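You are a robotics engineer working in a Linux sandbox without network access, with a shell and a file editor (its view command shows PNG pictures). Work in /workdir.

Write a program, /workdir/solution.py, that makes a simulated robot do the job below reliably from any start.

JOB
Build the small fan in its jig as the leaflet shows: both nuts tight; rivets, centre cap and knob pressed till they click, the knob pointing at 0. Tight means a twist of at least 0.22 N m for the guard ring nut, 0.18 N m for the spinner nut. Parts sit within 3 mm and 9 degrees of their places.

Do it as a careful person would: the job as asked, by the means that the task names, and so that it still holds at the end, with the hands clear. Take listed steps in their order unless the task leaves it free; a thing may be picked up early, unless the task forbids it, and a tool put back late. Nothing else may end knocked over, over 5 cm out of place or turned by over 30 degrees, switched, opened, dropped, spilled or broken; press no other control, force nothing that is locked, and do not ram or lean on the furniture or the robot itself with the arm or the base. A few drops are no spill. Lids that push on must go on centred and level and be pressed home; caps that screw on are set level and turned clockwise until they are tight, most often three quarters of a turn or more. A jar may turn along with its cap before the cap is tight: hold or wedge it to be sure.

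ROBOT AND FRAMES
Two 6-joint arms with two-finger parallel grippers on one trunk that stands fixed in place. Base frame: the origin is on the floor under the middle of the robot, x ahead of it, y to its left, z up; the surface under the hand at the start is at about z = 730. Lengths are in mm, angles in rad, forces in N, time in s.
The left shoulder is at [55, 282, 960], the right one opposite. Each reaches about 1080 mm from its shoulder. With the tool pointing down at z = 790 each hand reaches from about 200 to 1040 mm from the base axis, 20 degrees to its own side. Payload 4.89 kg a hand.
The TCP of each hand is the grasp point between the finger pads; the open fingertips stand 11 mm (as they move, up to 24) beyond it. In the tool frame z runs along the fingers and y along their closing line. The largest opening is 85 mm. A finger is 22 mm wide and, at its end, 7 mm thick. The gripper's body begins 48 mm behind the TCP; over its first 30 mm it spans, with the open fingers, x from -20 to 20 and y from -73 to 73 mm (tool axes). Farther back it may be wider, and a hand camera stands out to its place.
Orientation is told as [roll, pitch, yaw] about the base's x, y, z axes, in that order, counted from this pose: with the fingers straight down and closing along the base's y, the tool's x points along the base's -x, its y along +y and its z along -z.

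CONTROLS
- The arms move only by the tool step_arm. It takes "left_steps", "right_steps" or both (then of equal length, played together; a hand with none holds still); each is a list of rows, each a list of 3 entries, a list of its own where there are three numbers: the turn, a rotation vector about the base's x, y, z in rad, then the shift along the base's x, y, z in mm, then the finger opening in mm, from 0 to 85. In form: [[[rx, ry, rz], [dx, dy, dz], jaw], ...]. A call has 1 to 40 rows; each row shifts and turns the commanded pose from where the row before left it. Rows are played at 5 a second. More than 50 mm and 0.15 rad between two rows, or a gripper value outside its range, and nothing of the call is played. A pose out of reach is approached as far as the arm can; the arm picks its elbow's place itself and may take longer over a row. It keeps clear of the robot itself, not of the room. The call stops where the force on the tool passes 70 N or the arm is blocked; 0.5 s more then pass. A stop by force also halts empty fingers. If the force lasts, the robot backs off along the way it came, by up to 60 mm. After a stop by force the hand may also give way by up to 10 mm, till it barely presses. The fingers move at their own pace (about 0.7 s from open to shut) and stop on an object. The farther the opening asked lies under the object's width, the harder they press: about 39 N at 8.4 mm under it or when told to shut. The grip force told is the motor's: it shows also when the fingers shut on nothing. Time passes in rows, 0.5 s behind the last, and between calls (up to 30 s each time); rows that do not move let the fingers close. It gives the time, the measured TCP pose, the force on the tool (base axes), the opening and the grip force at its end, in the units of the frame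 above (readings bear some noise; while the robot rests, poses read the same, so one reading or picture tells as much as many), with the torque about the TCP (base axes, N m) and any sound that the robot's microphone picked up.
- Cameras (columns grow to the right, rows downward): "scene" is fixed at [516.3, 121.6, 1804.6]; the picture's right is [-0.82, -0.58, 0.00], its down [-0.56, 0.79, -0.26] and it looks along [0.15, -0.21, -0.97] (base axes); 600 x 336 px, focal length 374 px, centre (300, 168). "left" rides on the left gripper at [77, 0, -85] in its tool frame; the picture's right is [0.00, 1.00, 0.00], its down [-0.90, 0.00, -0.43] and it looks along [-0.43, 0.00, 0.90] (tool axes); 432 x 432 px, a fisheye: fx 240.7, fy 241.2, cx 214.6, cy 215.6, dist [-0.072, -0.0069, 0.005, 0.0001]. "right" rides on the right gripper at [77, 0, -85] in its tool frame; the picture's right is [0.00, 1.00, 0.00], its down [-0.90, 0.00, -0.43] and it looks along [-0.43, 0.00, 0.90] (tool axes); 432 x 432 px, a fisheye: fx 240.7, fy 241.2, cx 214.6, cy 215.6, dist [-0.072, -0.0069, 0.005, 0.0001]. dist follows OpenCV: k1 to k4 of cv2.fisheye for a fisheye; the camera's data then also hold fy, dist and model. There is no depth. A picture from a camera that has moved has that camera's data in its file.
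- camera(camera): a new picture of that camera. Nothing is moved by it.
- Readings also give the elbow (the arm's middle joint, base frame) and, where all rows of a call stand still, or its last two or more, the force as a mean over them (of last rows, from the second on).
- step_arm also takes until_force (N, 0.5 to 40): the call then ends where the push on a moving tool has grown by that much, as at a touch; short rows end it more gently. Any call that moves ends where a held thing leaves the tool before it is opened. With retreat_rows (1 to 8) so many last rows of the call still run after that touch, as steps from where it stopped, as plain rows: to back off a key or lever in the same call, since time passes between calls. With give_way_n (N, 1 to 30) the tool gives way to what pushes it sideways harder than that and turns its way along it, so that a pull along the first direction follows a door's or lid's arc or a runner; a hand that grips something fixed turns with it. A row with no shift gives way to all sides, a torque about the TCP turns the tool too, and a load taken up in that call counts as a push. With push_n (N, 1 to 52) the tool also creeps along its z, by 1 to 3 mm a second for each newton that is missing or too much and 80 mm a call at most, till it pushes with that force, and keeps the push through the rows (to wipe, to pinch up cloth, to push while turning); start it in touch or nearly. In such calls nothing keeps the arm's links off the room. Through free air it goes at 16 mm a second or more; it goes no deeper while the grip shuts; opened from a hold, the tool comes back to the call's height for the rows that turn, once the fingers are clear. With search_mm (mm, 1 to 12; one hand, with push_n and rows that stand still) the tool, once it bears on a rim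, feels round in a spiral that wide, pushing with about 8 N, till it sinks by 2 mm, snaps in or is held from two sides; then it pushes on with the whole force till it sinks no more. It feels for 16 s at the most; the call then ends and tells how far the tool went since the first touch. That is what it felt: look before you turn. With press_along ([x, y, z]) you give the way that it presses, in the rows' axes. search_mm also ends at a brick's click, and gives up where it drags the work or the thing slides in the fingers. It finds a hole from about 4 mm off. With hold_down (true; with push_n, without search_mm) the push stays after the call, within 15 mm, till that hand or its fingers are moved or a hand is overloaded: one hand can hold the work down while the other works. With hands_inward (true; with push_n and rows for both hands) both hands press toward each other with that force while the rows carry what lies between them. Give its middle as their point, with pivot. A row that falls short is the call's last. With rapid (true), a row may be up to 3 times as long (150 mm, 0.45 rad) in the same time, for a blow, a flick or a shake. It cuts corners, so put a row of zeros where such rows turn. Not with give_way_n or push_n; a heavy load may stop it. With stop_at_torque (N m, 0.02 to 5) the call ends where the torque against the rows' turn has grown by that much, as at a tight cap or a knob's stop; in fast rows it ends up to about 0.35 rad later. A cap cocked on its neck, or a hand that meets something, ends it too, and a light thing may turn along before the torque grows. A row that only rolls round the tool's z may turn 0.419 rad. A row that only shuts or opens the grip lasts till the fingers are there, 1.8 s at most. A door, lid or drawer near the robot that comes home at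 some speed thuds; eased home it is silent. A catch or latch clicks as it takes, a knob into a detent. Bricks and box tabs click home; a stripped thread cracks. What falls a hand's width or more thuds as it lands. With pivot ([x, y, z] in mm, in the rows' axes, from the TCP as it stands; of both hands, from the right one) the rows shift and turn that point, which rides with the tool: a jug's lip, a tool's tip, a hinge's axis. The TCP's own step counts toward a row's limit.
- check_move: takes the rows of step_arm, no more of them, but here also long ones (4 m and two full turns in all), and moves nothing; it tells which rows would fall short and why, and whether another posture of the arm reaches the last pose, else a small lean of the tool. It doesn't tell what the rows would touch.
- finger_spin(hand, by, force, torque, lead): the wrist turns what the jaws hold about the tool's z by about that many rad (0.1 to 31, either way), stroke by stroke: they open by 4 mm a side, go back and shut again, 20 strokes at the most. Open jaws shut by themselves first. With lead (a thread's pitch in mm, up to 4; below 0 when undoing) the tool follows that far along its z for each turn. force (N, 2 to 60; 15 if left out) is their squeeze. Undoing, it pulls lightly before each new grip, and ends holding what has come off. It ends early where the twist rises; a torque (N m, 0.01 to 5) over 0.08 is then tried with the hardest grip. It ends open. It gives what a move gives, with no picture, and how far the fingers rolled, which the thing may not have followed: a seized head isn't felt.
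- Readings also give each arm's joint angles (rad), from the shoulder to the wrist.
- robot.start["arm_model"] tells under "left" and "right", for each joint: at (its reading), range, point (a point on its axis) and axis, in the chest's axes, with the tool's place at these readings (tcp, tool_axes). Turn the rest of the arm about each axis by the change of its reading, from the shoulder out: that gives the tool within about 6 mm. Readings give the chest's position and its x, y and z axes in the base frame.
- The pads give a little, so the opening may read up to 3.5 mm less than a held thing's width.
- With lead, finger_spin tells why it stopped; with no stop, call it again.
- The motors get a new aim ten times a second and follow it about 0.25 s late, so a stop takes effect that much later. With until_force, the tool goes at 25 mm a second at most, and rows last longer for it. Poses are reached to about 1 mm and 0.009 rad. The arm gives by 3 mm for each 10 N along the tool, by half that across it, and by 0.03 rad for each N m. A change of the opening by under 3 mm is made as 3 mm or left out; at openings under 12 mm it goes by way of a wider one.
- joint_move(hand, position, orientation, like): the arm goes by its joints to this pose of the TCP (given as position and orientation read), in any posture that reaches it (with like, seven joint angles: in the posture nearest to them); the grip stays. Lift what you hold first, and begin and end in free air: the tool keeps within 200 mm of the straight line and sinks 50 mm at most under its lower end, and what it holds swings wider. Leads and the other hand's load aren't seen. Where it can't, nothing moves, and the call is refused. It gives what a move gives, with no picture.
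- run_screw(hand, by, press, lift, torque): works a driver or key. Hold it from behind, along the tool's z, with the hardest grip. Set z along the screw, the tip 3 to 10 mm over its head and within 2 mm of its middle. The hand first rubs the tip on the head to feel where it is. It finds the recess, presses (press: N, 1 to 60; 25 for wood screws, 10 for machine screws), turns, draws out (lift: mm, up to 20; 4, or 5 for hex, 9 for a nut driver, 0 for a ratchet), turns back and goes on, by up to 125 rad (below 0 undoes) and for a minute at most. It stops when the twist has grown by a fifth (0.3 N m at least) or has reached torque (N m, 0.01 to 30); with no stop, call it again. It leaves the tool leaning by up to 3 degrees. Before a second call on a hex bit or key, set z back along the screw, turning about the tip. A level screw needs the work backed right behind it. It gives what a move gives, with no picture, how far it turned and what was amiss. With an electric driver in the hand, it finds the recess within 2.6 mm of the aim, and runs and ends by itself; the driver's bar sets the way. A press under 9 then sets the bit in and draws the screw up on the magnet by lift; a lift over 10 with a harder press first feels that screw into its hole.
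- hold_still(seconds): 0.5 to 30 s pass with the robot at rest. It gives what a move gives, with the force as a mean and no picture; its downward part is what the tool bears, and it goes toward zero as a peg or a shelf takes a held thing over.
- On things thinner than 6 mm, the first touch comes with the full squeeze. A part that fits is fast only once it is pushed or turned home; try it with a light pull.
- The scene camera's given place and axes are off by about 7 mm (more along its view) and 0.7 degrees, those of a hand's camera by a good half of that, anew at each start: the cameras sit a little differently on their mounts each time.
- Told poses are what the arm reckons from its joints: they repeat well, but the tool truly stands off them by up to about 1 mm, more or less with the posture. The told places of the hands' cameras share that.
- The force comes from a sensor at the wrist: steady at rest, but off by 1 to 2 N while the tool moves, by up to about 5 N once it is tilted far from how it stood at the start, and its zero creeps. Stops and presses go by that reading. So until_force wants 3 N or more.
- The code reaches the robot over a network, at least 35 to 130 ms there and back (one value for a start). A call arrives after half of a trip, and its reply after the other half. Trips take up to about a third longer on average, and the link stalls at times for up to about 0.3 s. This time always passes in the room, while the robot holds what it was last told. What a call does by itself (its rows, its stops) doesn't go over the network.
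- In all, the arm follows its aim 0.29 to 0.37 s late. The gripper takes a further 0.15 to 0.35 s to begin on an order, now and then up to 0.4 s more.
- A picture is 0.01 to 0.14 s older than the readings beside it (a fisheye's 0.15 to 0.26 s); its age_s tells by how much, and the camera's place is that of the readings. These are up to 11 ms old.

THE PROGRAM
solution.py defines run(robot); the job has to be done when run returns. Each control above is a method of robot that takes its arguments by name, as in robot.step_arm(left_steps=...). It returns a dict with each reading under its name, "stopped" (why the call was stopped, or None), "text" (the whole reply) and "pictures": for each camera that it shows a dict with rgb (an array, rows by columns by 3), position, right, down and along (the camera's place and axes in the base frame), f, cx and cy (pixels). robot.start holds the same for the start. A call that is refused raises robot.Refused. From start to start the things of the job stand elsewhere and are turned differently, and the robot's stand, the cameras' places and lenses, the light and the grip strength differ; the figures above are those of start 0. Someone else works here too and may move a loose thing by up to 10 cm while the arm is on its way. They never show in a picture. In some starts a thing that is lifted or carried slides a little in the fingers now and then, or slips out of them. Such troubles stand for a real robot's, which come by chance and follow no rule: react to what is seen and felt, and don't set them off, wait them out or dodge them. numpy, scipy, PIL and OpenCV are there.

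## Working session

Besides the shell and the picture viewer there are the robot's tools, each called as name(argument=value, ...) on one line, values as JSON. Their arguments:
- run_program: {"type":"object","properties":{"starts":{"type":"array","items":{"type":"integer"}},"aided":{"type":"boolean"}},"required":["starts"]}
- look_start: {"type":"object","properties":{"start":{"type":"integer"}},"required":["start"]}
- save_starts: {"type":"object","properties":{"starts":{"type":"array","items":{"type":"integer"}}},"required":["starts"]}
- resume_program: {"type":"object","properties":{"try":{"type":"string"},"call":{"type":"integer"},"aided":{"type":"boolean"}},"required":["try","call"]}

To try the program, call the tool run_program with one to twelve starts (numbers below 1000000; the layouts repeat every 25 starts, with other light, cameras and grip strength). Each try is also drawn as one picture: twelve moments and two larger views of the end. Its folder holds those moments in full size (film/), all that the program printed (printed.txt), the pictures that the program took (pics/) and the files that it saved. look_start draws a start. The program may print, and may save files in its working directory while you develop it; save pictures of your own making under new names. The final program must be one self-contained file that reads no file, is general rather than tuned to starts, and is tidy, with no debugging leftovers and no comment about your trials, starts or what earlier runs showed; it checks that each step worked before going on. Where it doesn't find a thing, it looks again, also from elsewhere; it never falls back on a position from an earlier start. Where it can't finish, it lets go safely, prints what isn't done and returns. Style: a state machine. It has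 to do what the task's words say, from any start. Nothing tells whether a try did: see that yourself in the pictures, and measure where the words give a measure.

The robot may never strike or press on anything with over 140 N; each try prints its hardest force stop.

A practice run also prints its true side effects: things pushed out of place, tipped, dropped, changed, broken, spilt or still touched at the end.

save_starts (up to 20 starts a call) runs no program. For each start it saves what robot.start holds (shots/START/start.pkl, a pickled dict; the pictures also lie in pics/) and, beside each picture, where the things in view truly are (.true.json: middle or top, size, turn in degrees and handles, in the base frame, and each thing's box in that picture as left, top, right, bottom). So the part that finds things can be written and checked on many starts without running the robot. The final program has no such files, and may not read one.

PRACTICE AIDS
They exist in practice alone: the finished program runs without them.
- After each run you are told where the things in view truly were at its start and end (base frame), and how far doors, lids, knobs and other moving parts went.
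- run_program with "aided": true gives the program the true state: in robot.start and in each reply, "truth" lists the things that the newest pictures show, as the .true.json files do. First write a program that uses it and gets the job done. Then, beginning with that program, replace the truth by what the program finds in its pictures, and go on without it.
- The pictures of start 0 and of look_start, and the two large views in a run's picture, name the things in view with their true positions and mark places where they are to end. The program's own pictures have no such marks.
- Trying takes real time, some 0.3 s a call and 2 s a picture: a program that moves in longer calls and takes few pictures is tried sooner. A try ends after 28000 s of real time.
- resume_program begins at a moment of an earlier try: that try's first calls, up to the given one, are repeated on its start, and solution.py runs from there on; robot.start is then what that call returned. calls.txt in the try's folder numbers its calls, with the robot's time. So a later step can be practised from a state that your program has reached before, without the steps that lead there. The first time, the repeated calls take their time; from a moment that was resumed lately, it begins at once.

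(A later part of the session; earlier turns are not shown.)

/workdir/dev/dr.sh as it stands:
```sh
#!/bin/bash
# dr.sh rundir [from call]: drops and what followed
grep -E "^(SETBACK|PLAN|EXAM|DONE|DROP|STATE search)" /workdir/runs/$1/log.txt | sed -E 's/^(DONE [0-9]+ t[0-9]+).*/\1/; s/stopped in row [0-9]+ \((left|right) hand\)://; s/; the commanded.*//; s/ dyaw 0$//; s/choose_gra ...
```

```bash
cd /workdir; cat > dev/dd.sh <<'E'
#!/bin/bash
# dd.sh rundir [lines]: what followed the drops, compactly
/workdir/dev/dr.sh $1 125 | awk '/^DROP [^s]|^DROP sp/{p=1} /^DONE/{if(p)print; p=0} p' | grep -v "^STATE search" | sed 's/the \(left\|right\) hand was held up:  the held thing left the tool/SLIP/; s/EXAM //; s/truetilt/tt/; s/cost //; s/SETBACK/!!/' | head -${2:-16}
E
chmod +x dev/dd.sh; for r in 401 402 408 411; do echo == $r; ./dev/dd.sh 030_start$r $([ $r = 401 ] && echo 5 || ([ $r = 408 ] && echo 8 || echo 24)); done
```

```text
== 401
DROP blade row 8/16 n 156 hand [-45,-39,185] [([-130,-132,19],142),([-175,-184,22],11),([-174,-262,22],0)]
0.60  n 168 blade@[-175.2,-183.3,22.8] t6 err[0.2,0.6,1] tt 11 dyaw -2
PLAN right 0.07 w 3 open 17 pick 6/-15 put 0/-19 seat tilt 0 [14,0,108]
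DONE 3 t472
== 402
DROP blade row 7/19 n 199 hand [-89,-140,181] [([-174,-106,21],0),([-26,-45,108],6),([-106,-180,12],13)]
0.93  n 213 blade@[-174.6,-105.4,21.1] t3 err[-0.3,0.4,-0.3] tt 0 dyaw -2
PLAN right 0.43 w 3 open 17 pick 13/-18 put 14/-19 seat tilt 0 [16,1,108]
!! carry 221 SLIP
0.89  n 235 blade@[-106.1,-179.4,12.8] t12 err[0.4,0.5,0.4] tt 13
PLAN right 0.45 w 3 open 17 pick 17/-15 put 14/-19 seat tilt 0 [16,1,108]
DONE 4 t614
DROP blade row 23/28 n 298 hand [-26,41,185] [([-30,33,93],13),([-27,-44,107],8),([52,-0,109],4)]
0.72 T n 312 blade@[-31,32,94.6] t13 err[-0.9,-1,1.2] tt 13 dyaw -1
PLAN left 0.86 w 3 open 11 pick 13/-80 put 1/8 board tilt 0 [-11,182,13]
0.88  n 334 blade@[-51.1,181.6,12.8] t13 err[-0.2,-0.4,0.4] tt 13
PLAN left 0.56 w 3 open 17 pick 5/6 put 17/2 board tilt 0 [-11,182,13]
0.94  n 356 blade@[-50.3,175.4,12.9] t13 err[0.6,-0.6,0.5] tt 13 dyaw -0
PLAN left 0.56 w 3 open 17 pick 5/9 put 17/2 board tilt 0 [-11,182,13]
0.89  n 379 blade@[-49.1,176,12.7] t13 err[-0.2,-0,0.2] tt 13 dyaw -1
PLAN left 0.56 w 3 open 17 pick 5/9 put 17/2 board tilt 0 [-11,182,13]
0.91  n 402 blade@[-47.2,174.6,12.7] t13 err[0.7,-0.4,0.3] tt 13 dyaw -0
PLAN left 0.76 w 3 open 17 pick 5/8 put 17/2 board tilt 0 [-11,182,13]
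0.86  n 425 blade@[-50.3,176.8,12.9] t13 err[-0.4,-1.2,0.5] tt 13 dyaw -1
PLAN left 0.56 w 3 open 17 pick 5/6 put 17/2 board tilt 0 [-11,182,13]
0.93  n 447 blade@[-49.3,175.9,13] t13 err[0.7,-0.1,0.6] tt 13
PLAN left 0.56 w 3 open 17 pick 5/9 put 17/2 board tilt 0 [-11,182,13]
0.92  n 469 blade@[-49.6,174.9,12.9] t13 err[0.3,-0.1,0.5] tt 13
PLAN left 0.56 w 3 open 17 pick 5/9 put 17/2 board tilt 0 [-11,182,13]
== 408
DROP spinner nut row 11/17 n 224 hand [-24,37,180] [([-58,144,19],180)]
0.80 T n 238 spinner nut@[-58.5,142.5,20.6] t179 err[-0.1,-1.4,1.5] tt 180
PLAN left 3.25 w 42 open 56 pick 38/-13 put 36/23 board tilt 106 [-47,176,29]
0.79 T n 260 spinner nut@[-74.4,166.6,20.5] t180 err[-0,-1.3,1.3] tt 180
PLAN left 3.23 w 42 open 56 pick 25/1 put 49/19 board tilt 106 [-47,176,30]
0.87 T n 282 spinner nut@[-71.1,166,20.6] t179 err[0.2,-1.9,1.5] tt 180
PLAN left 3.23 w 42 open 56 pick 25/-1 put 49/14 board tilt 106 [-47,174,30]
0.84 T n 304 spinner nut@[-72.2,173.7,20.6] t179 err[0.1,-1.2,1.5] tt 180
== 411
DROP blade row 11/24 n 176 hand [-96,-65,184] [([-173,-106,22],0),([-137,-56,36],150),([-173,-262,22],0)]
find 0.45 T n 190 blade@[-151,-55.6,14.2] t0 err[-13.8,0.2,-21.6] tt 150 dyaw -103
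0.80  n 226 blade@[-175.3,-105.3,21.2] t3 err[-2,0.5,-0.6] tt 0 dyaw -1
PLAN right 0.14 w 3 open 17 pick 3/-16 put 0/99 seat tilt 0 [-7,14,108]
DONE 3 t619
DROP blade row 15/19 n 263 hand [37,3,187] [([-25,47,109],6),([-137,-56,36],150),([-1,-53,95],27)]
0.70 T n 279 blade@[-1.5,-52.5,94.3] t24 err[-0.3,0.5,-0.6] tt 27 dyaw -1
PLAN right 0.97 w 3 open 17 pick 14/-15 put 23/-58 board tilt 0 [-82,196,13]
0.87  n 301 blade@[-47.4,186.5,13.3] t10 err[-0.3,-0.6,0.5] tt 13 dyaw -1
PLAN left 0.17 w 3 open 17 pick 10/-16 put 0/-96 seat tilt 0 [-7,-11,108]
DONE 4 t852
```

```bash
cd /workdir; wc -l src/*; cat build.sh; cat src/a_base.py src/b_arm.py
```

```text
    95 src/a_base.py
   177 src/b_arm.py
   287 src/c_vision.py
    98 src/d_jig.py
   572 src/e_parts.py
   237 src/f_find.py
   254 src/g_cell.py
   208 src/h_plan.py
   557 src/i_job.py
  2485 total
#!/bin/bash
# build.sh [dev files]: without one, the plain program
cd /workdir
if [ -n "$1" ]; then cat src/*.py dev/harness.py dev/main.py $(for f in "$@"; do [ $f != dev/main.py ] && echo $f; done) > solution.py; else cat src/*.py > solution.py; fi
python3 - <<'P'
import ast,builtins,symtable
s=open('/workdir/solution.py').read(); t=symtable.symtable(s,'s','exec')
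known={x.get_name() for x in t.get_symbols() if x.is_assigned() or x.is_imported() or x.is_namespace()}|set(dir(builtins))
def walk(t):
    for x in t.get_symbols():
        if x.is_global() and x.is_referenced() and x.get_name() not in known: print('UNDEFINED',x.get_name(),'in',t.get_name())
    for c in t.get_children(): walk(c)
walk(t); print('built',s.count('\n'),'lines')
P
"""Build the small fan in its jig.

Lengths are in mm, angles in rad.  Poses are 4 x 4 matrices.  The jig frame has its origin on the
motor's axis at the height of the table top, with x pointing from the dial to the motor.
"""
from collections import Counter, namedtuple
from copy import copy
from functools import lru_cache
from itertools import product

import cv2
import numpy as np
from scipy.ndimage import map_coordinates, maximum_filter
from scipy.spatial.transform import Rotation

UP = np.array([0.0, 0.0, 1.0])
DOWN_AXES = np.diag([-1.0, 1.0, -1.0])


class Setback(Exception):
    """A step did not work this time; it may be tried again."""


# ---------------------------------------------------------------- poses

def turn(vector):
    return Rotation.from_rotvec(vector).as_matrix()


def pose(position=(0, 0, 0), axes=None, yaw=0.0):
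    T = np.eye(4)
    T[:3, :3] = turn([0, 0, yaw]) if axes is None else axes
    T[:3, 3] = position
    return T


def tool_pose(position, yaw=0.0, lean=0.0, roll=0.0):
    """Fingers down, then leaning forward (away from the hand's camera), then turned by yaw."""
    return pose(position, Rotation.from_euler("xyz", [roll, -lean, yaw]).as_matrix() @ DOWN_AXES)


def inverse(T):
    return pose(-T[:3, :3].T @ T[:3, 3], T[:3, :3].T)


def apply(T, points):
    return np.asarray(points, float) @ T[:3, :3].T + T[:3, 3]


def shifted(T, by):
    return pose(T[:3, 3] + by, T[:3, :3])


def raised(T, height):
    return shifted(T, UP * height)


def nudged(T, step):
    """T moved in its own frame by three lengths and three turns."""
    return T @ pose(step[:3], turn(step[3:]))


def difference(A, B):
    """The shift and the turn, in base axes, that lead from A to B."""
    return B[:3, 3] - A[:3, 3], Rotation.from_matrix(B[:3, :3] @ A[:3, :3].T).as_rotvec()


def distance(A, B):
    return float(np.linalg.norm(A[:3, 3] - B[:3, 3]))


def yaw_of(T):
    return float(np.arctan2(T[1, 0] - T[0, 1], T[0, 0] + T[1, 1]))


def tilt_of(T):
    return float(np.arccos(np.clip(T[2, 2], -1, 1)))


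def level(T, height):
    """T set level at that height."""
    return pose([*T[:2, 3], height], yaw=yaw_of(T))


def wrap(angle, period=2 * np.pi):
    return (angle + period / 2) % period - period / 2


def unit(v):
    return v / (np.linalg.norm(v, axis=-1, keepdims=True) + 1e-12)


def heading(angle):
    return np.stack([np.cos(angle), np.sin(angle), 0 * np.asarray(angle, float)], -1)


# ---------------------------------------------------------------- the arms

CAMERA_PLACE, CAMERA_AXIS = np.array([77.0, 0.0, -85.0]), np.array([-0.43, 0.0, 0.903])
OPEN = 85.0


def fingertip(opening):
    """How far the fingertips stand beyond the TCP; they advance as the linkage closes."""
    swing = (opening / 2 - 4.9) / 57.1
    return 11.0 + 0.93 * (57.1 * np.sqrt(1 - swing ** 2) - 43.0)


@lru_cache(maxsize=None)
def hull(opening):
    """Points on the outside of the gripper and its camera, in the tool frame."""
    tip, half = fingertip(opening), opening / 2
    finger = [(11, half + out, tip - back) for out, back in (
        (0, 0), (3.5, 0), (7, 0), (0, 7), (9, 7), (0, 14), (11, 12), (13, 18), (17, 24), (21, 30))]
    sections = [*finger, (14, half + 24, tip - 36), (20, half + 31, -48), (20, 68, -72),
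                *((20, y, -48) for y in np.arange(0, half + 20, 14))]
    points = [(x * a, y * b, z) for x, y, z in sections for a in (-1, -0.5, 0, 0.5, 1) for b in (-1, 1)]
    around = heading(np.arange(24) * np.pi / 12)
    body = [around * radius + UP * z for radius, z in ((34, -72), (52, -79), (52, -110), (52, -140), (52, -170))]
    box = np.array([(a, b, c) for a in (-20, 0, 20) for b in (-18, 0, 18) for c in (-20, 14)])
    return np.vstack([points, *body, CAMERA_PLACE + box])


# What is left of the arm's length, of the room before the trunk and of the wrist's range (below zero: nothing);
# the last joint's angle; where the wrist's joints and the forearm's end are.
Posture = namedtuple("Posture", "stretch room supple roll wrist")


class Reach:
    """Closed-form reach of one arm in its usual posture, from the robot's arm model."""

    def __init__(self, model, chest):
        points, axes = np.array(model["point"]) + chest, np.array(model["axis"])
        tcp, side = np.array(model["tcp"]) + chest, axes[1]

        def span(a, b):
            return np.linalg.norm(np.cross(b - a, side))

        self.base = points[0]
        self.length = span(points[1], points[3]) + span(points[3], points[4])
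        self.neck = abs((points[6] - points[5]) @ axes[5])
        self.hand = abs((tcp - points[5]) @ axes[6])
        self.offset = (points[6] - points[0]) @ side
        self.roll_limit = model["range"][6][1] - 0.12

    def solve(self, T):
        x, z = T[:3, 0], T[:3, 2]
        centre = T[:3, 3] - self.hand * z
        flat = (centre - self.base)[:2]
        bearing = np.arctan2(flat[1], flat[0]) - np.arcsin(np.clip(self.offset / np.hypot(*flat), -1, 1))
        ahead = heading(bearing)
        across = np.array([-z[2] * ahead[0], -z[2] * ahead[1], z @ ahead])
        axis = unit(across)
        wrist = centre - self.neck * axis
        out, high = (wrist - self.base) @ ahead, wrist[2] - self.base[2]
        roll = np.arctan2(-axis @ T[:3, 1], -axis @ x)
        supple = min(self.roll_limit - abs(roll), np.linalg.norm(across) - 0.45)
        joints = np.array([centre, wrist, wrist - self.offset * heading(bearing + np.pi / 2)])
        return Posture(self.length - np.hypot(out, high), out - 215.0, 200.0 * supple, roll, joints)


class Hand:
    """One arm with its gripper and camera."""

    def __init__(self, robot, name, start):
        self.robot, self.name = robot, name
        self.side = 1 if name == "left" else -1
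        self.reach = Reach(start["arm_model"][name], np.array(start["chest position"]))
        self.mount = np.zeros(6)
        self.jaw, self.clicked = OPEN, False
        self.read(start)
        self.aim = self.at

    def read(self, reply):
        roll, pitch, yaw = reply[self.name + "_orientation"]
        self.at = tool_pose(reply[self.name + "_position"], yaw, -pitch, roll)
        self.force = np.array(reply[self.name + "_wrist_force"])
        self.width = reply[self.name + "_grip_width"]
        self.stopped, self.text = reply["stopped"] or "", reply["text"]
        self.listen(reply)

    def listen(self, reply):
        self.clicked |= any(line.startswith("heard") and ("snap" in line or "click" in line)
                            for line in reply["text"].split("\n"))

    def play(self, path, rest=0, **options):
        """Play the poses as rows, then `rest` still rows.  True if nothing stopped the hand."""
        path = list(path)
        path += [path[-1] if path else self.aim] * rest
        for first in range(0, len(path), 40):
            rows = []
            for T in path[first:first + 40]:
                shift, rotation = difference(self.aim, T)
                shift, rotation = shift.round(1), rotation.round(3)
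                rows.append([rotation.tolist(), shift.tolist(), round(float(self.jaw), 1)])
                self.aim = pose(self.aim[:3, 3] + shift, turn(rotation) @ self.aim[:3, :3])
            self.read(self.robot.step_arm(**{self.name + "_steps": rows}, **options))
            if self.stopped or "out of reach" in self.text:
                self.aim = self.at
                return False
        return True

    def line(self, goal, stride=30.0, start=None):
        start = self.aim if start is None else start
        shift, rotation = difference(start, goal)
        count = int(max(1, np.ceil(np.linalg.norm(shift) / stride), np.ceil(np.linalg.norm(rotation) / 0.12)))
        return [pose(start[:3, 3] + shift * k / count, turn(rotation * k / count) @ start[:3, :3])
                for k in range(1, count + 1)]

    def glide(self, path, rest=2):
        """Follow the poses through free air.  At rest the aim is drawn toward where the hand truly is."""
        if not self.play(path, rest):
            raise Setback(f"the {self.name} hand was held up: {self.stopped or 'out of reach'}")
        if rest >= 2:
            shift, rotation = difference(self.aim, self.at)
            self.aim = pose(self.aim[:3, 3] + shift * (1.0 if np.linalg.norm(shift) > 1.5 else 0.3),
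                            turn(rotation * (1.0 if np.linalg.norm(rotation) > 0.018 else 0.3)) @ self.aim[:3, :3])

    def move(self, goal, stride=30.0, rest=2):
        self.glide(self.line(goal, stride), rest)

    def settle(self, goal, tolerance):
        """Move to the goal, and take out what the joints' dead band leaves by short hops."""
        self.move(goal, 10.0)
        for _ in range(4):
            shift, rotation = difference(self.at, goal)
            if np.linalg.norm(shift[:2]) < tolerance and np.linalg.norm(rotation) < 0.025 * tolerance:
                return
            hop = pose(goal[:3, 3] + UP * 2.5, turn([0, 0, 0.02]) @ goal[:3, :3])
            self.glide([hop, hop, goal])

    def touch(self, way, force, stride=2.0):
        """Shift by the vector till the hand meets something.  True if it did."""
        start = self.aim
        if self.play(self.line(shifted(start, way), stride), until_force=force):
            return False
        if "as was asked" not in self.stopped:
            raise Setback(f"the {self.name} hand was held up: {self.stopped or 'out of reach'}")
        self.aim = shifted(start, unit(way) * (difference(start, self.at)[0] @ unit(way)))
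        return True

    def press(self, force, **options):
        """Push straight down with the force, then ease off.  Returns the pose under the push."""
        self.play([], rest=7, push_n=force, press_along=[0, 0, -1], **options)
        pressed = self.at
        if not self.stopped:
            self.play([], rest=5, push_n=2.0, press_along=[0, 0, -1])
        self.aim = self.at
        return pressed

    def twist(self, angle, stride, pitch=0.0, **options):
        """Turn about the tool's axis, following a thread of that pitch.  True if nothing stopped the hand."""
        turns = np.linspace(0, angle, int(abs(angle) / stride) + 2)[1:]
        return self.play([raised(self.aim @ pose(yaw=a), -a * pitch / (2 * np.pi)) for a in turns],
                         rapid=stride > 0.15, **options)

    def room_to_turn(self, sense):
        """How far the last joint can still turn the tool clockwise (sense 1) or back (sense -1)."""
        return max(0.0, self.reach.roll_limit + sense * self.reach.solve(self.aim).roll)

    def spin(self, **options):
        self.read(self.robot.finger_spin(hand=self.name, **options))
        self.aim, self.jaw = self.at, self.width

    def grip(self, opening):
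        self.jaw = float(np.clip(opening, 0.0, OPEN))
        self.play([], rest=1)

    def picture(self):
        reply = self.robot.camera(camera=self.name)
        self.listen(reply)
        return View(reply["pictures"][self.name], self)
```

```bash
cd /workdir; cat src/c_vision.py src/d_jig.py
```

```text
# ---------------------------------------------------------------- pictures and edge fitting

Edge = namedtuple("Edge", "feature points outward along")
LEAST_STEP = {"light": 0.18, "dark": 0.18, "green": 0.07, "grey": 0.09, "lime": 0.07, "black": 0.2, "any": 0.1,
              "blackness": 0.2}


class View:
    """A fisheye picture with the pose of its camera and of the tool that carries it."""

    def __init__(self, picture, hand):
        self.rgb = picture["rgb"]
        self.focal = np.array([picture["f"], picture["fy"]])
        self.centre = np.array([picture["cx"], picture["cy"]])
        self.dist = np.array(picture["dist"])
        left, _, right = np.linalg.svd(np.array([picture["right"], picture["down"], picture["along"]]).T)
        self.told = pose(picture["position"], left @ right)
        self.place(nudged(self.told, hand.mount))
        self.tool, self.opening = hand.at, hand.width
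        colour = cv2.GaussianBlur(self.rgb.astype(np.float32), (0, 0), 0.6) + 6
        r, g, b = colour.transpose(2, 0, 1)
        total = r + g + b
        self.features = {"light": np.log(total), "dark": -np.log(total), "grey": 3 * (b - r) / total,
                         "green": 3 * (g - (r + b) / 2) / total, "lime": 3 * (g - r) / total,
                         "black": -np.log(np.maximum(1.8 * r - b, 0.4 * r))}
        self.free = self.unhidden()
        wood = (self.free > 0) & (self.features["lime"] < -0.1)
        for name, low, high in (("grey", 0.12, 0.36), ("green", 0.1, 0.3), ("black", 0.2, 0.42)):
            over = self.features[name] - (np.median(self.features[name][wood]) if wood.any() else 0.0)
            self.features[name + "ness"] = np.clip((over - low) / (high - low), 0, 1)
        self.features["blackness"] *= self.features["greyness"]

    def place(self, camera):
        self.camera, self.eye = camera, camera[:3, 3]

    def project(self, points, camera=None):
        camera = self.camera if camera is None else camera
        q = (np.asarray(points, float) - camera[:3, 3]) @ camera[:3, :3]
        off = np.hypot(q[..., 0], q[..., 1]) + 1e-9
        angle = np.arctan2(off, q[..., 2])
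        bent = angle * (1 + angle ** 2 * np.polyval(self.dist[::-1], np.minimum(angle, 1.4) ** 2))
        return q[..., :2] * (bent / off)[..., None] * self.focal + self.centre

    def unhidden(self):
        """1 where the picture shows the room: inside the lens's circle and not behind the fingers."""
        height, width = self.rgb.shape[:2]
        free = np.zeros((height, width), np.uint8)
        cv2.circle(free, tuple(int(v) for v in self.centre), 232, 1, -1)
        tip, half = fingertip(self.opening), self.opening / 2
        blocks = [[(x, s * y, z) for x in (-deep, deep) for y in ys for z in zs]
                  for s in (-1, 1) for deep, ys, zs in (
                      (12, (half - 0.5, half + 8.5), (tip + 0.5, tip - 38)),
                      (11, (half + 2, half + 15), (tip - 16, tip - 38)),
                      (15, (half + 2, half + 25), (tip - 34, tip - 60)),
                      (20, (0, half + 33), (-52, -84)))]
        for block in blocks:
            self.blot(free, apply(self.tool, block))
        return cv2.erode(free, np.ones((5, 5), np.uint8), borderValue=0)

    def blot(self, free, points):
        outline = cv2.convexHull(self.project(points).astype(np.float32))
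        cv2.fillConvexPoly(free, np.round(outline).astype(np.int32), 0)

    def past(self, *bodies):
        """This view, without what is hidden behind the bodies, each given by points that span it."""
        view, free = copy(self), np.ones_like(self.free)
        for points in bodies:
            self.blot(free, points)
        view.free = self.free & cv2.erode(free, np.ones((5, 5), np.uint8))
        return view

    def sample(self, feature, pixels):
        return map_coordinates(self.features[feature], [pixels[..., 1], pixels[..., 0]], order=1, mode="nearest")

    def read(self, image, points):
        """The values of an image of this view's size where the points are seen."""
        return map_coordinates(image, np.moveaxis(self.project(points), -1, 0)[::-1], order=1)

    def fall(self, feature, inner, outer):
        """How much the feature falls from the inner pixels to the outer; "any" is any change of colour."""
        if feature != "any":
            return self.sample(feature, inner) - self.sample(feature, outer)
        return np.sqrt(sum((weight * self.fall(name, inner, outer)) ** 2
                           for name, weight in (("light", 0.6), ("grey", 1.0), ("green", 1.0))))

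    def shows(self, pixels):
        return map_coordinates(self.free, [pixels[..., 1], pixels[..., 0]], order=0, cval=0) > 0

    def normals(self, T, edge):
        """The edge's pixels, and unit vectors across it that point to the outside."""
        pixels = self.project(apply(T, edge.points))
        along = unit(self.project(apply(T, edge.points + 0.1 * edge.along)) - pixels)
        across = along[:, ::-1] * [1, -1]
        outward = self.project(apply(T, edge.points + 0.1 * edge.outward)) - pixels
        return pixels, across * np.sign(np.sum(across * outward, 1))[:, None]

    def seek(self, T, edge, reach, offset=0.0):
        """Where the feature falls most steeply across the edge, within reach pixels of it."""
        pixels, across = self.normals(T, edge)
        pixels = pixels + offset
        steps = np.arange(-reach - 1, reach + 1.01, 0.25)
        scan = pixels[:, None] + steps[:, None] * across[:, None]
        fall, steps = self.fall(edge.feature, scan[:, :-6], scan[:, 6:]), steps[3:-3]
        best = np.argmax(fall * np.exp(-0.5 * (steps / (1.5 * reach)) ** 2), 1)
        peak = fall[np.arange(len(best)), best]
        weight = np.clip(fall - 0.6 * peak[:, None], 0, None) * (np.abs(steps - steps[best][:, None]) <= 1.5)
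        found = pixels + across * (weight @ steps / (weight.sum(1) + 1e-9))[:, None]
        seen = self.shows(pixels) & self.shows(found)
        good = seen & (peak > LEAST_STEP[edge.feature]) & (best > 0) & (best < len(steps) - 1)
        return found, across, good, seen

    def response(self, T, edges, offsets, slack):
        """How well the picture bears out the edges (0 to 1) within slack pixels, for each of the pixel offsets."""
        total, count = np.zeros(len(offsets)), 0
        for edge in edges:
            pixels, across = self.normals(T, edge)
            at = pixels[None] + offsets[:, None]
            fall = self.fall(edge.feature, at - slack * across, at + slack * across)
            total += (np.clip(fall / (3 * LEAST_STEP[edge.feature]), -0.3, 1) * self.shows(at)).sum(1)
            count += self.shows(pixels).sum()
        return total / max(count, 12)

    def best_offset(self, T, edges, reach, stride=1.0):
        """The shift in the picture that suits the edges best, and how well."""
        steps = np.arange(-reach, reach + 0.1, stride)
        offsets = np.stack(np.meshgrid(steps, steps), -1).reshape(-1, 2)
        scores = self.response(T, edges, offsets, 1.2 if stride < 3 else stride)
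        return offsets[np.argmax(scores)], scores.max()

    def plan(self, T, half, cell, features):
        """The features on the plane z = 0 of T as square maps (first index x), and where they are seen."""
        steps = np.arange(-half, half + 0.01, cell)
        x, y = np.meshgrid(steps, steps, indexing="ij")
        points = apply(T, np.stack([x, y, 0 * x], -1))
        pixels = self.project(points)
        return [self.sample(name, pixels) for name in features], self.shows(pixels), points


def circle(feature, centre, radius, count, inward=False):
    """A level circle whose inside (or, with inward, whose outside) is rich in the feature."""
    angles = (np.arange(count) + 0.5) * 2 * np.pi / count
    radial = heading(angles)
    return Edge(feature, centre + radius * radial, -radial if inward else radial, heading(angles + np.pi / 2))


def segment(feature, start, end, outward, count):
    start, end = np.array(start, float), np.array(end, float)
    share = (np.arange(count)[:, None] + 0.5) / count
    return Edge(feature, start + share * (end - start), np.tile(np.array(outward, float), (count, 1)),
                np.tile(unit(end - start), (count, 1)))


def polygon(feature, corners, spacing, closed=True):
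    """The sides of a nearly level polygon that is rich in the feature; corners run anticlockwise."""
    corners = np.array(corners, float)
    sides = list(zip(corners, np.roll(corners, -1, 0)))
    return [segment(feature, a, b, np.cross(unit(b - a), UP), max(1, round(np.linalg.norm(b - a) / spacing)))
            for a, b in (sides if closed else sides[:-1])]


def subset(edge, keep):
    return Edge(edge.feature, edge.points[keep], edge.outward[keep], edge.along[keep])


def recoloured(edges, feature):
    return [edge._replace(feature=feature) for edge in edges]


def joined(edges):
    """One edge for each feature."""
    names = sorted({edge.feature for edge in edges if len(edge.points)})
    return [Edge(name, *(np.vstack([edge[k] for edge in edges if edge.feature == name]) for k in (1, 2, 3)))
            for name in names]


def repeated(edges, times):
    """The edges at each of `times` equal turns about z."""
    turns = [turn([0, 0, 2 * np.pi * k / times]) for k in range(times)]
    return [Edge(edge.feature, *(part @ R.T for part in edge[1:])) for R in turns for edge in edges]


def drum(feature, radius, bottom, top, eye, count=48):
    """The outline of an upright cylinder as seen from the eye."""
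    edges = []
    for z, face_seen in ((top, eye[2] > top), (bottom, eye[2] < bottom)):
        rim = circle(feature, UP * z, radius, count)
        wall_seen = np.sum(rim.outward * (eye - rim.points), 1) > 0
        outward = rim.outward if face_seen else rim.outward * 0 + UP * np.sign(z - (top + bottom) / 2)
        edges.append(subset(rim._replace(outward=outward), wall_seen != face_seen))
    return edges + flanks(feature, (radius, bottom), (radius, top), eye, 2 * np.pi * radius / count)


def flanks(feature, lower, upper, eye, spacing):
    """The two sides of a steep cone between two rings (radius, height), as seen from the eye."""
    away = np.hypot(eye[0], eye[1])
    if away < 1.5 * upper[0]:
        return []
    count = max(2, int((upper[1] - lower[1]) / spacing * away / np.linalg.norm(eye)))
    sides = [heading(np.arctan2(eye[1], eye[0]) + sign * np.arccos(upper[0] / away)) for sign in (-1, 1)]
    return [segment(feature, side * lower[0] + UP * lower[1], side * upper[0] + UP * upper[1], side, count)
            for side in sides]


def block(feature, lower, upper, eye, spacing):
    """The outline of a box between two corners, as seen from the eye."""
    bounds, edges, axes = np.array([lower, upper], float), [], np.eye(3)
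    seen = np.array([eye < bounds[0], eye > bounds[1]])
    for along, (a, b) in enumerate(((1, 2), (0, 2), (0, 1))):
        for i, j in ((0, 0), (0, 1), (1, 0), (1, 1)):
            if seen[i, a] != seen[j, b]:
                ends = bounds * axes[along] + bounds[i] * axes[a] + bounds[j] * axes[b]
                outward = (2 * i - 1) * axes[a] + (2 * j - 1) * axes[b]
                edges.append(segment(feature, *ends, outward, round(np.ptp(bounds[:, along]) / spacing)))
    return edges


def beside(edges, eye, radius, bottom, top):
    """The parts of the edges that are seen neither before nor behind an upright cylinder."""
    kept = []
    for edge in edges:
        ray = edge.points - eye
        limits = np.sort((np.array([bottom, top]) - eye[2]) / (ray[:, 2:] + 1e-9), 1)
        nearest = np.clip(-(ray[:, :2] @ eye[:2]) / (np.sum(ray[:, :2] ** 2, 1) + 1e-9), *limits.T)
        kept.append(subset(edge, np.linalg.norm(eye[:2] + nearest[:, None] * ray[:, :2], axis=1) > radius))
    return kept


def solve(misses, sigma, start, scale):
    """Robust Gauss-Newton: the parameters that make the misses (pixels) small, given their priors."""
    x, sigma = np.array(start, float), np.asarray(sigma, float)
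    for _ in range(3):
        miss = misses(x)
        slope = np.stack([(misses(x + 1e-3 * step) - miss) / 1e-3 for step in np.diag(sigma)], 1)
        weight = 1 / (1 + (miss / scale) ** 2) / 0.6 ** 2
        normal = slope.T @ (slope * weight[:, None]) + np.eye(len(x))
        x = x - sigma * np.linalg.solve(normal, slope.T @ (weight * miss) + x / sigma)
    return x


def fit(views, shape, guess, sigma, reaches=(4, 3, 2, 1.5), search=0, about=None):
    """The pose near the guess at which the shape's edges lie on those of the views, and the share that does.

    shape(eye) gives the edges that are seen from a place in the shape's frame.  sigma tells how far
    the pose may differ from the guess, along and about the axes of the pose `about` (else its own).
    With search, each view is first scanned that many pixels around the guess.
    """
    about = guess if about is None else about
    inner, x, share = inverse(about) @ guess, np.zeros(6), 0.0
    for number, reach in enumerate(reaches):
        T, sought, seen_count = nudged(about, x) @ inner, [], 0
        for view in views:
            edges = joined(shape(apply(inverse(T), view.eye)))
            offset = view.best_offset(T, edges, search)[0] if search and number == 0 else 0.0
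            for edge in edges:
                found, across, good, seen = view.seek(T, edge, reach, offset)
                sought.append((view, edge.points[good], found[good], across[good]))
                seen_count += seen.sum()

        def misses(step):
            moved = nudged(about, step) @ inner
            return np.concatenate([np.sum((view.project(apply(moved, points)) - found) * across, 1)
                                   for view, points, found, across in sought])

        if sum(len(item[1]) for item in sought) < 8:
            return T, 0.0
        x = solve(misses, sigma, x, 0.3 * (reach + (search if number == 0 else 0)))
        share = np.sum(np.abs(misses(x)) < 0.9) / max(seen_count, 20)
    return nudged(about, x) @ inner, float(share)


def disc_mean(image, radius, inner=-1.0):
    """The mean of the map over a disc (or ring) around each cell; radii are in cells."""
    steps = np.arange(-int(radius), int(radius) + 1)
    away = np.hypot(*np.meshgrid(steps, steps))
    kernel = ((away <= radius) & (away > inner)).astype(np.float32)
    return cv2.filter2D(image.astype(np.float32), -1, kernel / kernel.sum(), borderType=cv2.BORDER_CONSTANT)


def peaks(score, spacing, least, most=4):
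    """The highest cells of the map, no two of them nearer than the spacing."""
    score, found = cv2.GaussianBlur(score.astype(np.float32), (0, 0), 1.0), []
    while len(found) < most and score.max() > least:
        found.append(np.unravel_index(np.argmax(score), score.shape))
        cv2.circle(score, (int(found[-1][1]), int(found[-1][0])), int(spacing), 0.0, -1)
    return found


# ---------------------------------------------------------------- the jig

BOARD_TOP, BOARD_X, BOARD_Y = 9.0, (-225.0, 115.0), 400.0
TABLE_FRONT, WALL_Y = -262.0, -600.0
RAISED = 45.0        # a part whose middle is higher than this is on the fan
MOTOR_TOP, MOTOR_RADIUS = 83.0, 43.3
DIAL, DIAL_RADIUS = np.array([-168.0, 0.0, 45.7]), 32.2
POST_ANGLES = np.pi / 4 + np.arange(4) * np.pi / 2
POSTS, POST_TOP = heading(POST_ANGLES) * 121.5, 125.0
RIVET_SEAT, RACK_TOP = 120.0, 23.0
RACK_HOLES = [(x, y) for x in (-149.5, -194.5) for y in (-335.0, -378.0)]
HOLDERS = [(-211.5, -105.5 - 78.0 * k, 17.5) for k in range(3)]
# What is fixed, as boxes (x from, x to, y from, y to, top) and as rings (x, y, inner, outer radius, top).
FIXED_BOXES = np.array([(TABLE_FRONT, 900, -900, 900, 0), (*BOARD_X, -BOARD_Y, BOARD_Y, BOARD_TOP),
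                        (-208, -136, -393, -320, RACK_TOP),
                        *((x - 8, x + 50, y - 4, y + 5, z) for x, y, z in HOLDERS),
                        *((x + 3, x + 15, y - 8, y + 9, 24) for x, y, _ in HOLDERS),
                        (-180, -156, -60, 60, 26), (-14, 14, -60, 60, 28),
                        (170, 900, -900, 900, 110), (230, 900, -900, 900, 300)])
FIXED_RINGS = np.array([(0, 0, 0, 46, MOTOR_TOP + 1), (0, 0, 28, 33, 89), (0, 0, 0, 12, 99), (0, 0, 0, 8, 116),
                        (0, 0, 0, 3, 130), (-60, 0, 0, 22, 50), (-100, 0, 0, 36, 48), (-135, 0, 0, 42, 46),
                        (-168, 0, 0, 44, 46), (-168, 0, 0, 3, 58),
                        *((x, y, 0, 10, POST_TOP) for x, y, _ in POSTS)])


def spanned(*circles):
    """Points on level circles, each given as x, y, radius and height."""
    return np.vstack([heading(np.arange(12) * np.pi / 6) * radius + [x, y, z] for x, y, radius, z in circles])


FAN_BASE = spanned((-168, 0, 43, 9), (-168, 0, 43, 46), (-60, 0, 22, 50))
MOTOR, SHAFT = spanned((0, 0, 46, 9), (0, 0, 46, 84)), spanned((0, 0, 12, 87), (0, 0, 12, 99), (0, 0, 3, 130))
POST_BODIES = [spanned((x, y, 10, 9), (x, y, 10, POST_TOP)) for x, y, _ in POSTS]


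def on_board(x, y):
    return (x > BOARD_X[0]) & (x < BOARD_X[1]) & (np.abs(y) < BOARD_Y)


def dial_shape(eye):
    return [circle("green", np.zeros(3), DIAL_RADIUS, 48)]


def jig_shape(eye):
    holes = [circle("dark", post + UP * POST_TOP, 4.9, 12) for post in POSTS]
    return [circle("grey", UP * MOTOR_TOP, MOTOR_RADIUS, 48), circle("green", DIAL, DIAL_RADIUS, 48), *holes]


def spot_jig(view, table):
    """The jig's pose from one picture: a green dial in a white base, and the motor's face beside it."""
    middle = view.eye + [110, 0, 0]
    (green, grey), seen, points = view.plan(pose([*middle[:2], table + DIAL[2]]), 330, 3.0, ("lime", "grey"))
    pale = np.clip(grey + 0.45, 0, 0.3) / 0.3 * seen
    leafy = np.clip(green / 0.15, 0, 1) * seen
    score = disc_mean(leafy, 9) * disc_mean(pale * (1 - leafy), 14, 11.5)
    best = (0.0, None)
    for cell in peaks(score, 15, 0.15):
        dial, _ = fit([view], dial_shape, pose(points[cell]), [10, 10, 1, 0.01, 0.01, 0.01], (6, 4, 3, 2), search=5)
        guesses = [pose(dial[:3, 3], yaw=yaw) @ pose(-DIAL) for yaw in np.arange(-0.6, 0.61, 0.02)]
        for guess in sorted(guesses, key=lambda T: -view.best_offset(T, jig_shape(None), 2)[1])[:5]:
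            T, share = fit([view], jig_shape, guess, [10, 10, 8, 0.01, 0.01, 0.05], (5, 4, 3, 2), search=3)
            best = max(best, (share, T), key=lambda item: item[0])
    return best[1] if best[0] > 0.45 else None


def calibrate(views_by_hand, jig):
    """Each camera's true seat on its hand, and the jig's pose, from pictures taken at different turns."""
    edges = joined(jig_shape(None))
    views = [(k, view) for k, group in enumerate(views_by_hand) for view in group]
    mount_sigma, jitter_sigma = [5, 5, 5, 0.01, 0.01, 0.01], [0.2, 0.2, 0.2, 0.0005, 0.0005, 0.0005]
    hands = len(views_by_hand)
    sigma = np.r_[[20, 20, 10, 1e-4, 1e-4, 0.05], mount_sigma * hands, jitter_sigma * len(views)]
    x = np.zeros(len(sigma))

    def cameras(x):
        steps = x[6:].reshape(-1, 6)
        return [nudged(view.told, steps[k] + steps[hands + n]) for n, (k, view) in enumerate(views)]

    for number, reach in enumerate((5, 4, 3, 2, 1.5)):
        T, sought = nudged(jig, x[:6]), []
        for n, ((_, view), camera) in enumerate(zip(views, cameras(x))):
            view.place(camera)
            offset = view.best_offset(T, edges, 18)[0] if number == 0 else 0.0
            for edge in edges:
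                found, across, good, _ = view.seek(T, edge, reach, offset)
                sought.append((n, edge.points[good], found[good], across[good]))

        def misses(x):
            T, placed = nudged(jig, x[:6]), cameras(x)
            return np.concatenate([np.sum((views[n][1].project(apply(T, points), placed[n]) - found) * across, 1)
                                   for n, points, found, across in sought])

        x = solve(misses, sigma, x, 6.0 if number == 0 else 0.3 * reach)
    borne_out = np.sum(np.abs(misses(x)) < 0.7) / (len(views) * sum(len(edge.points) for edge in edges))
    T = nudged(jig, x[:6])
    return x[6:6 + 6 * hands].reshape(-1, 6), level(T, T[2, 3]), borne_out
```

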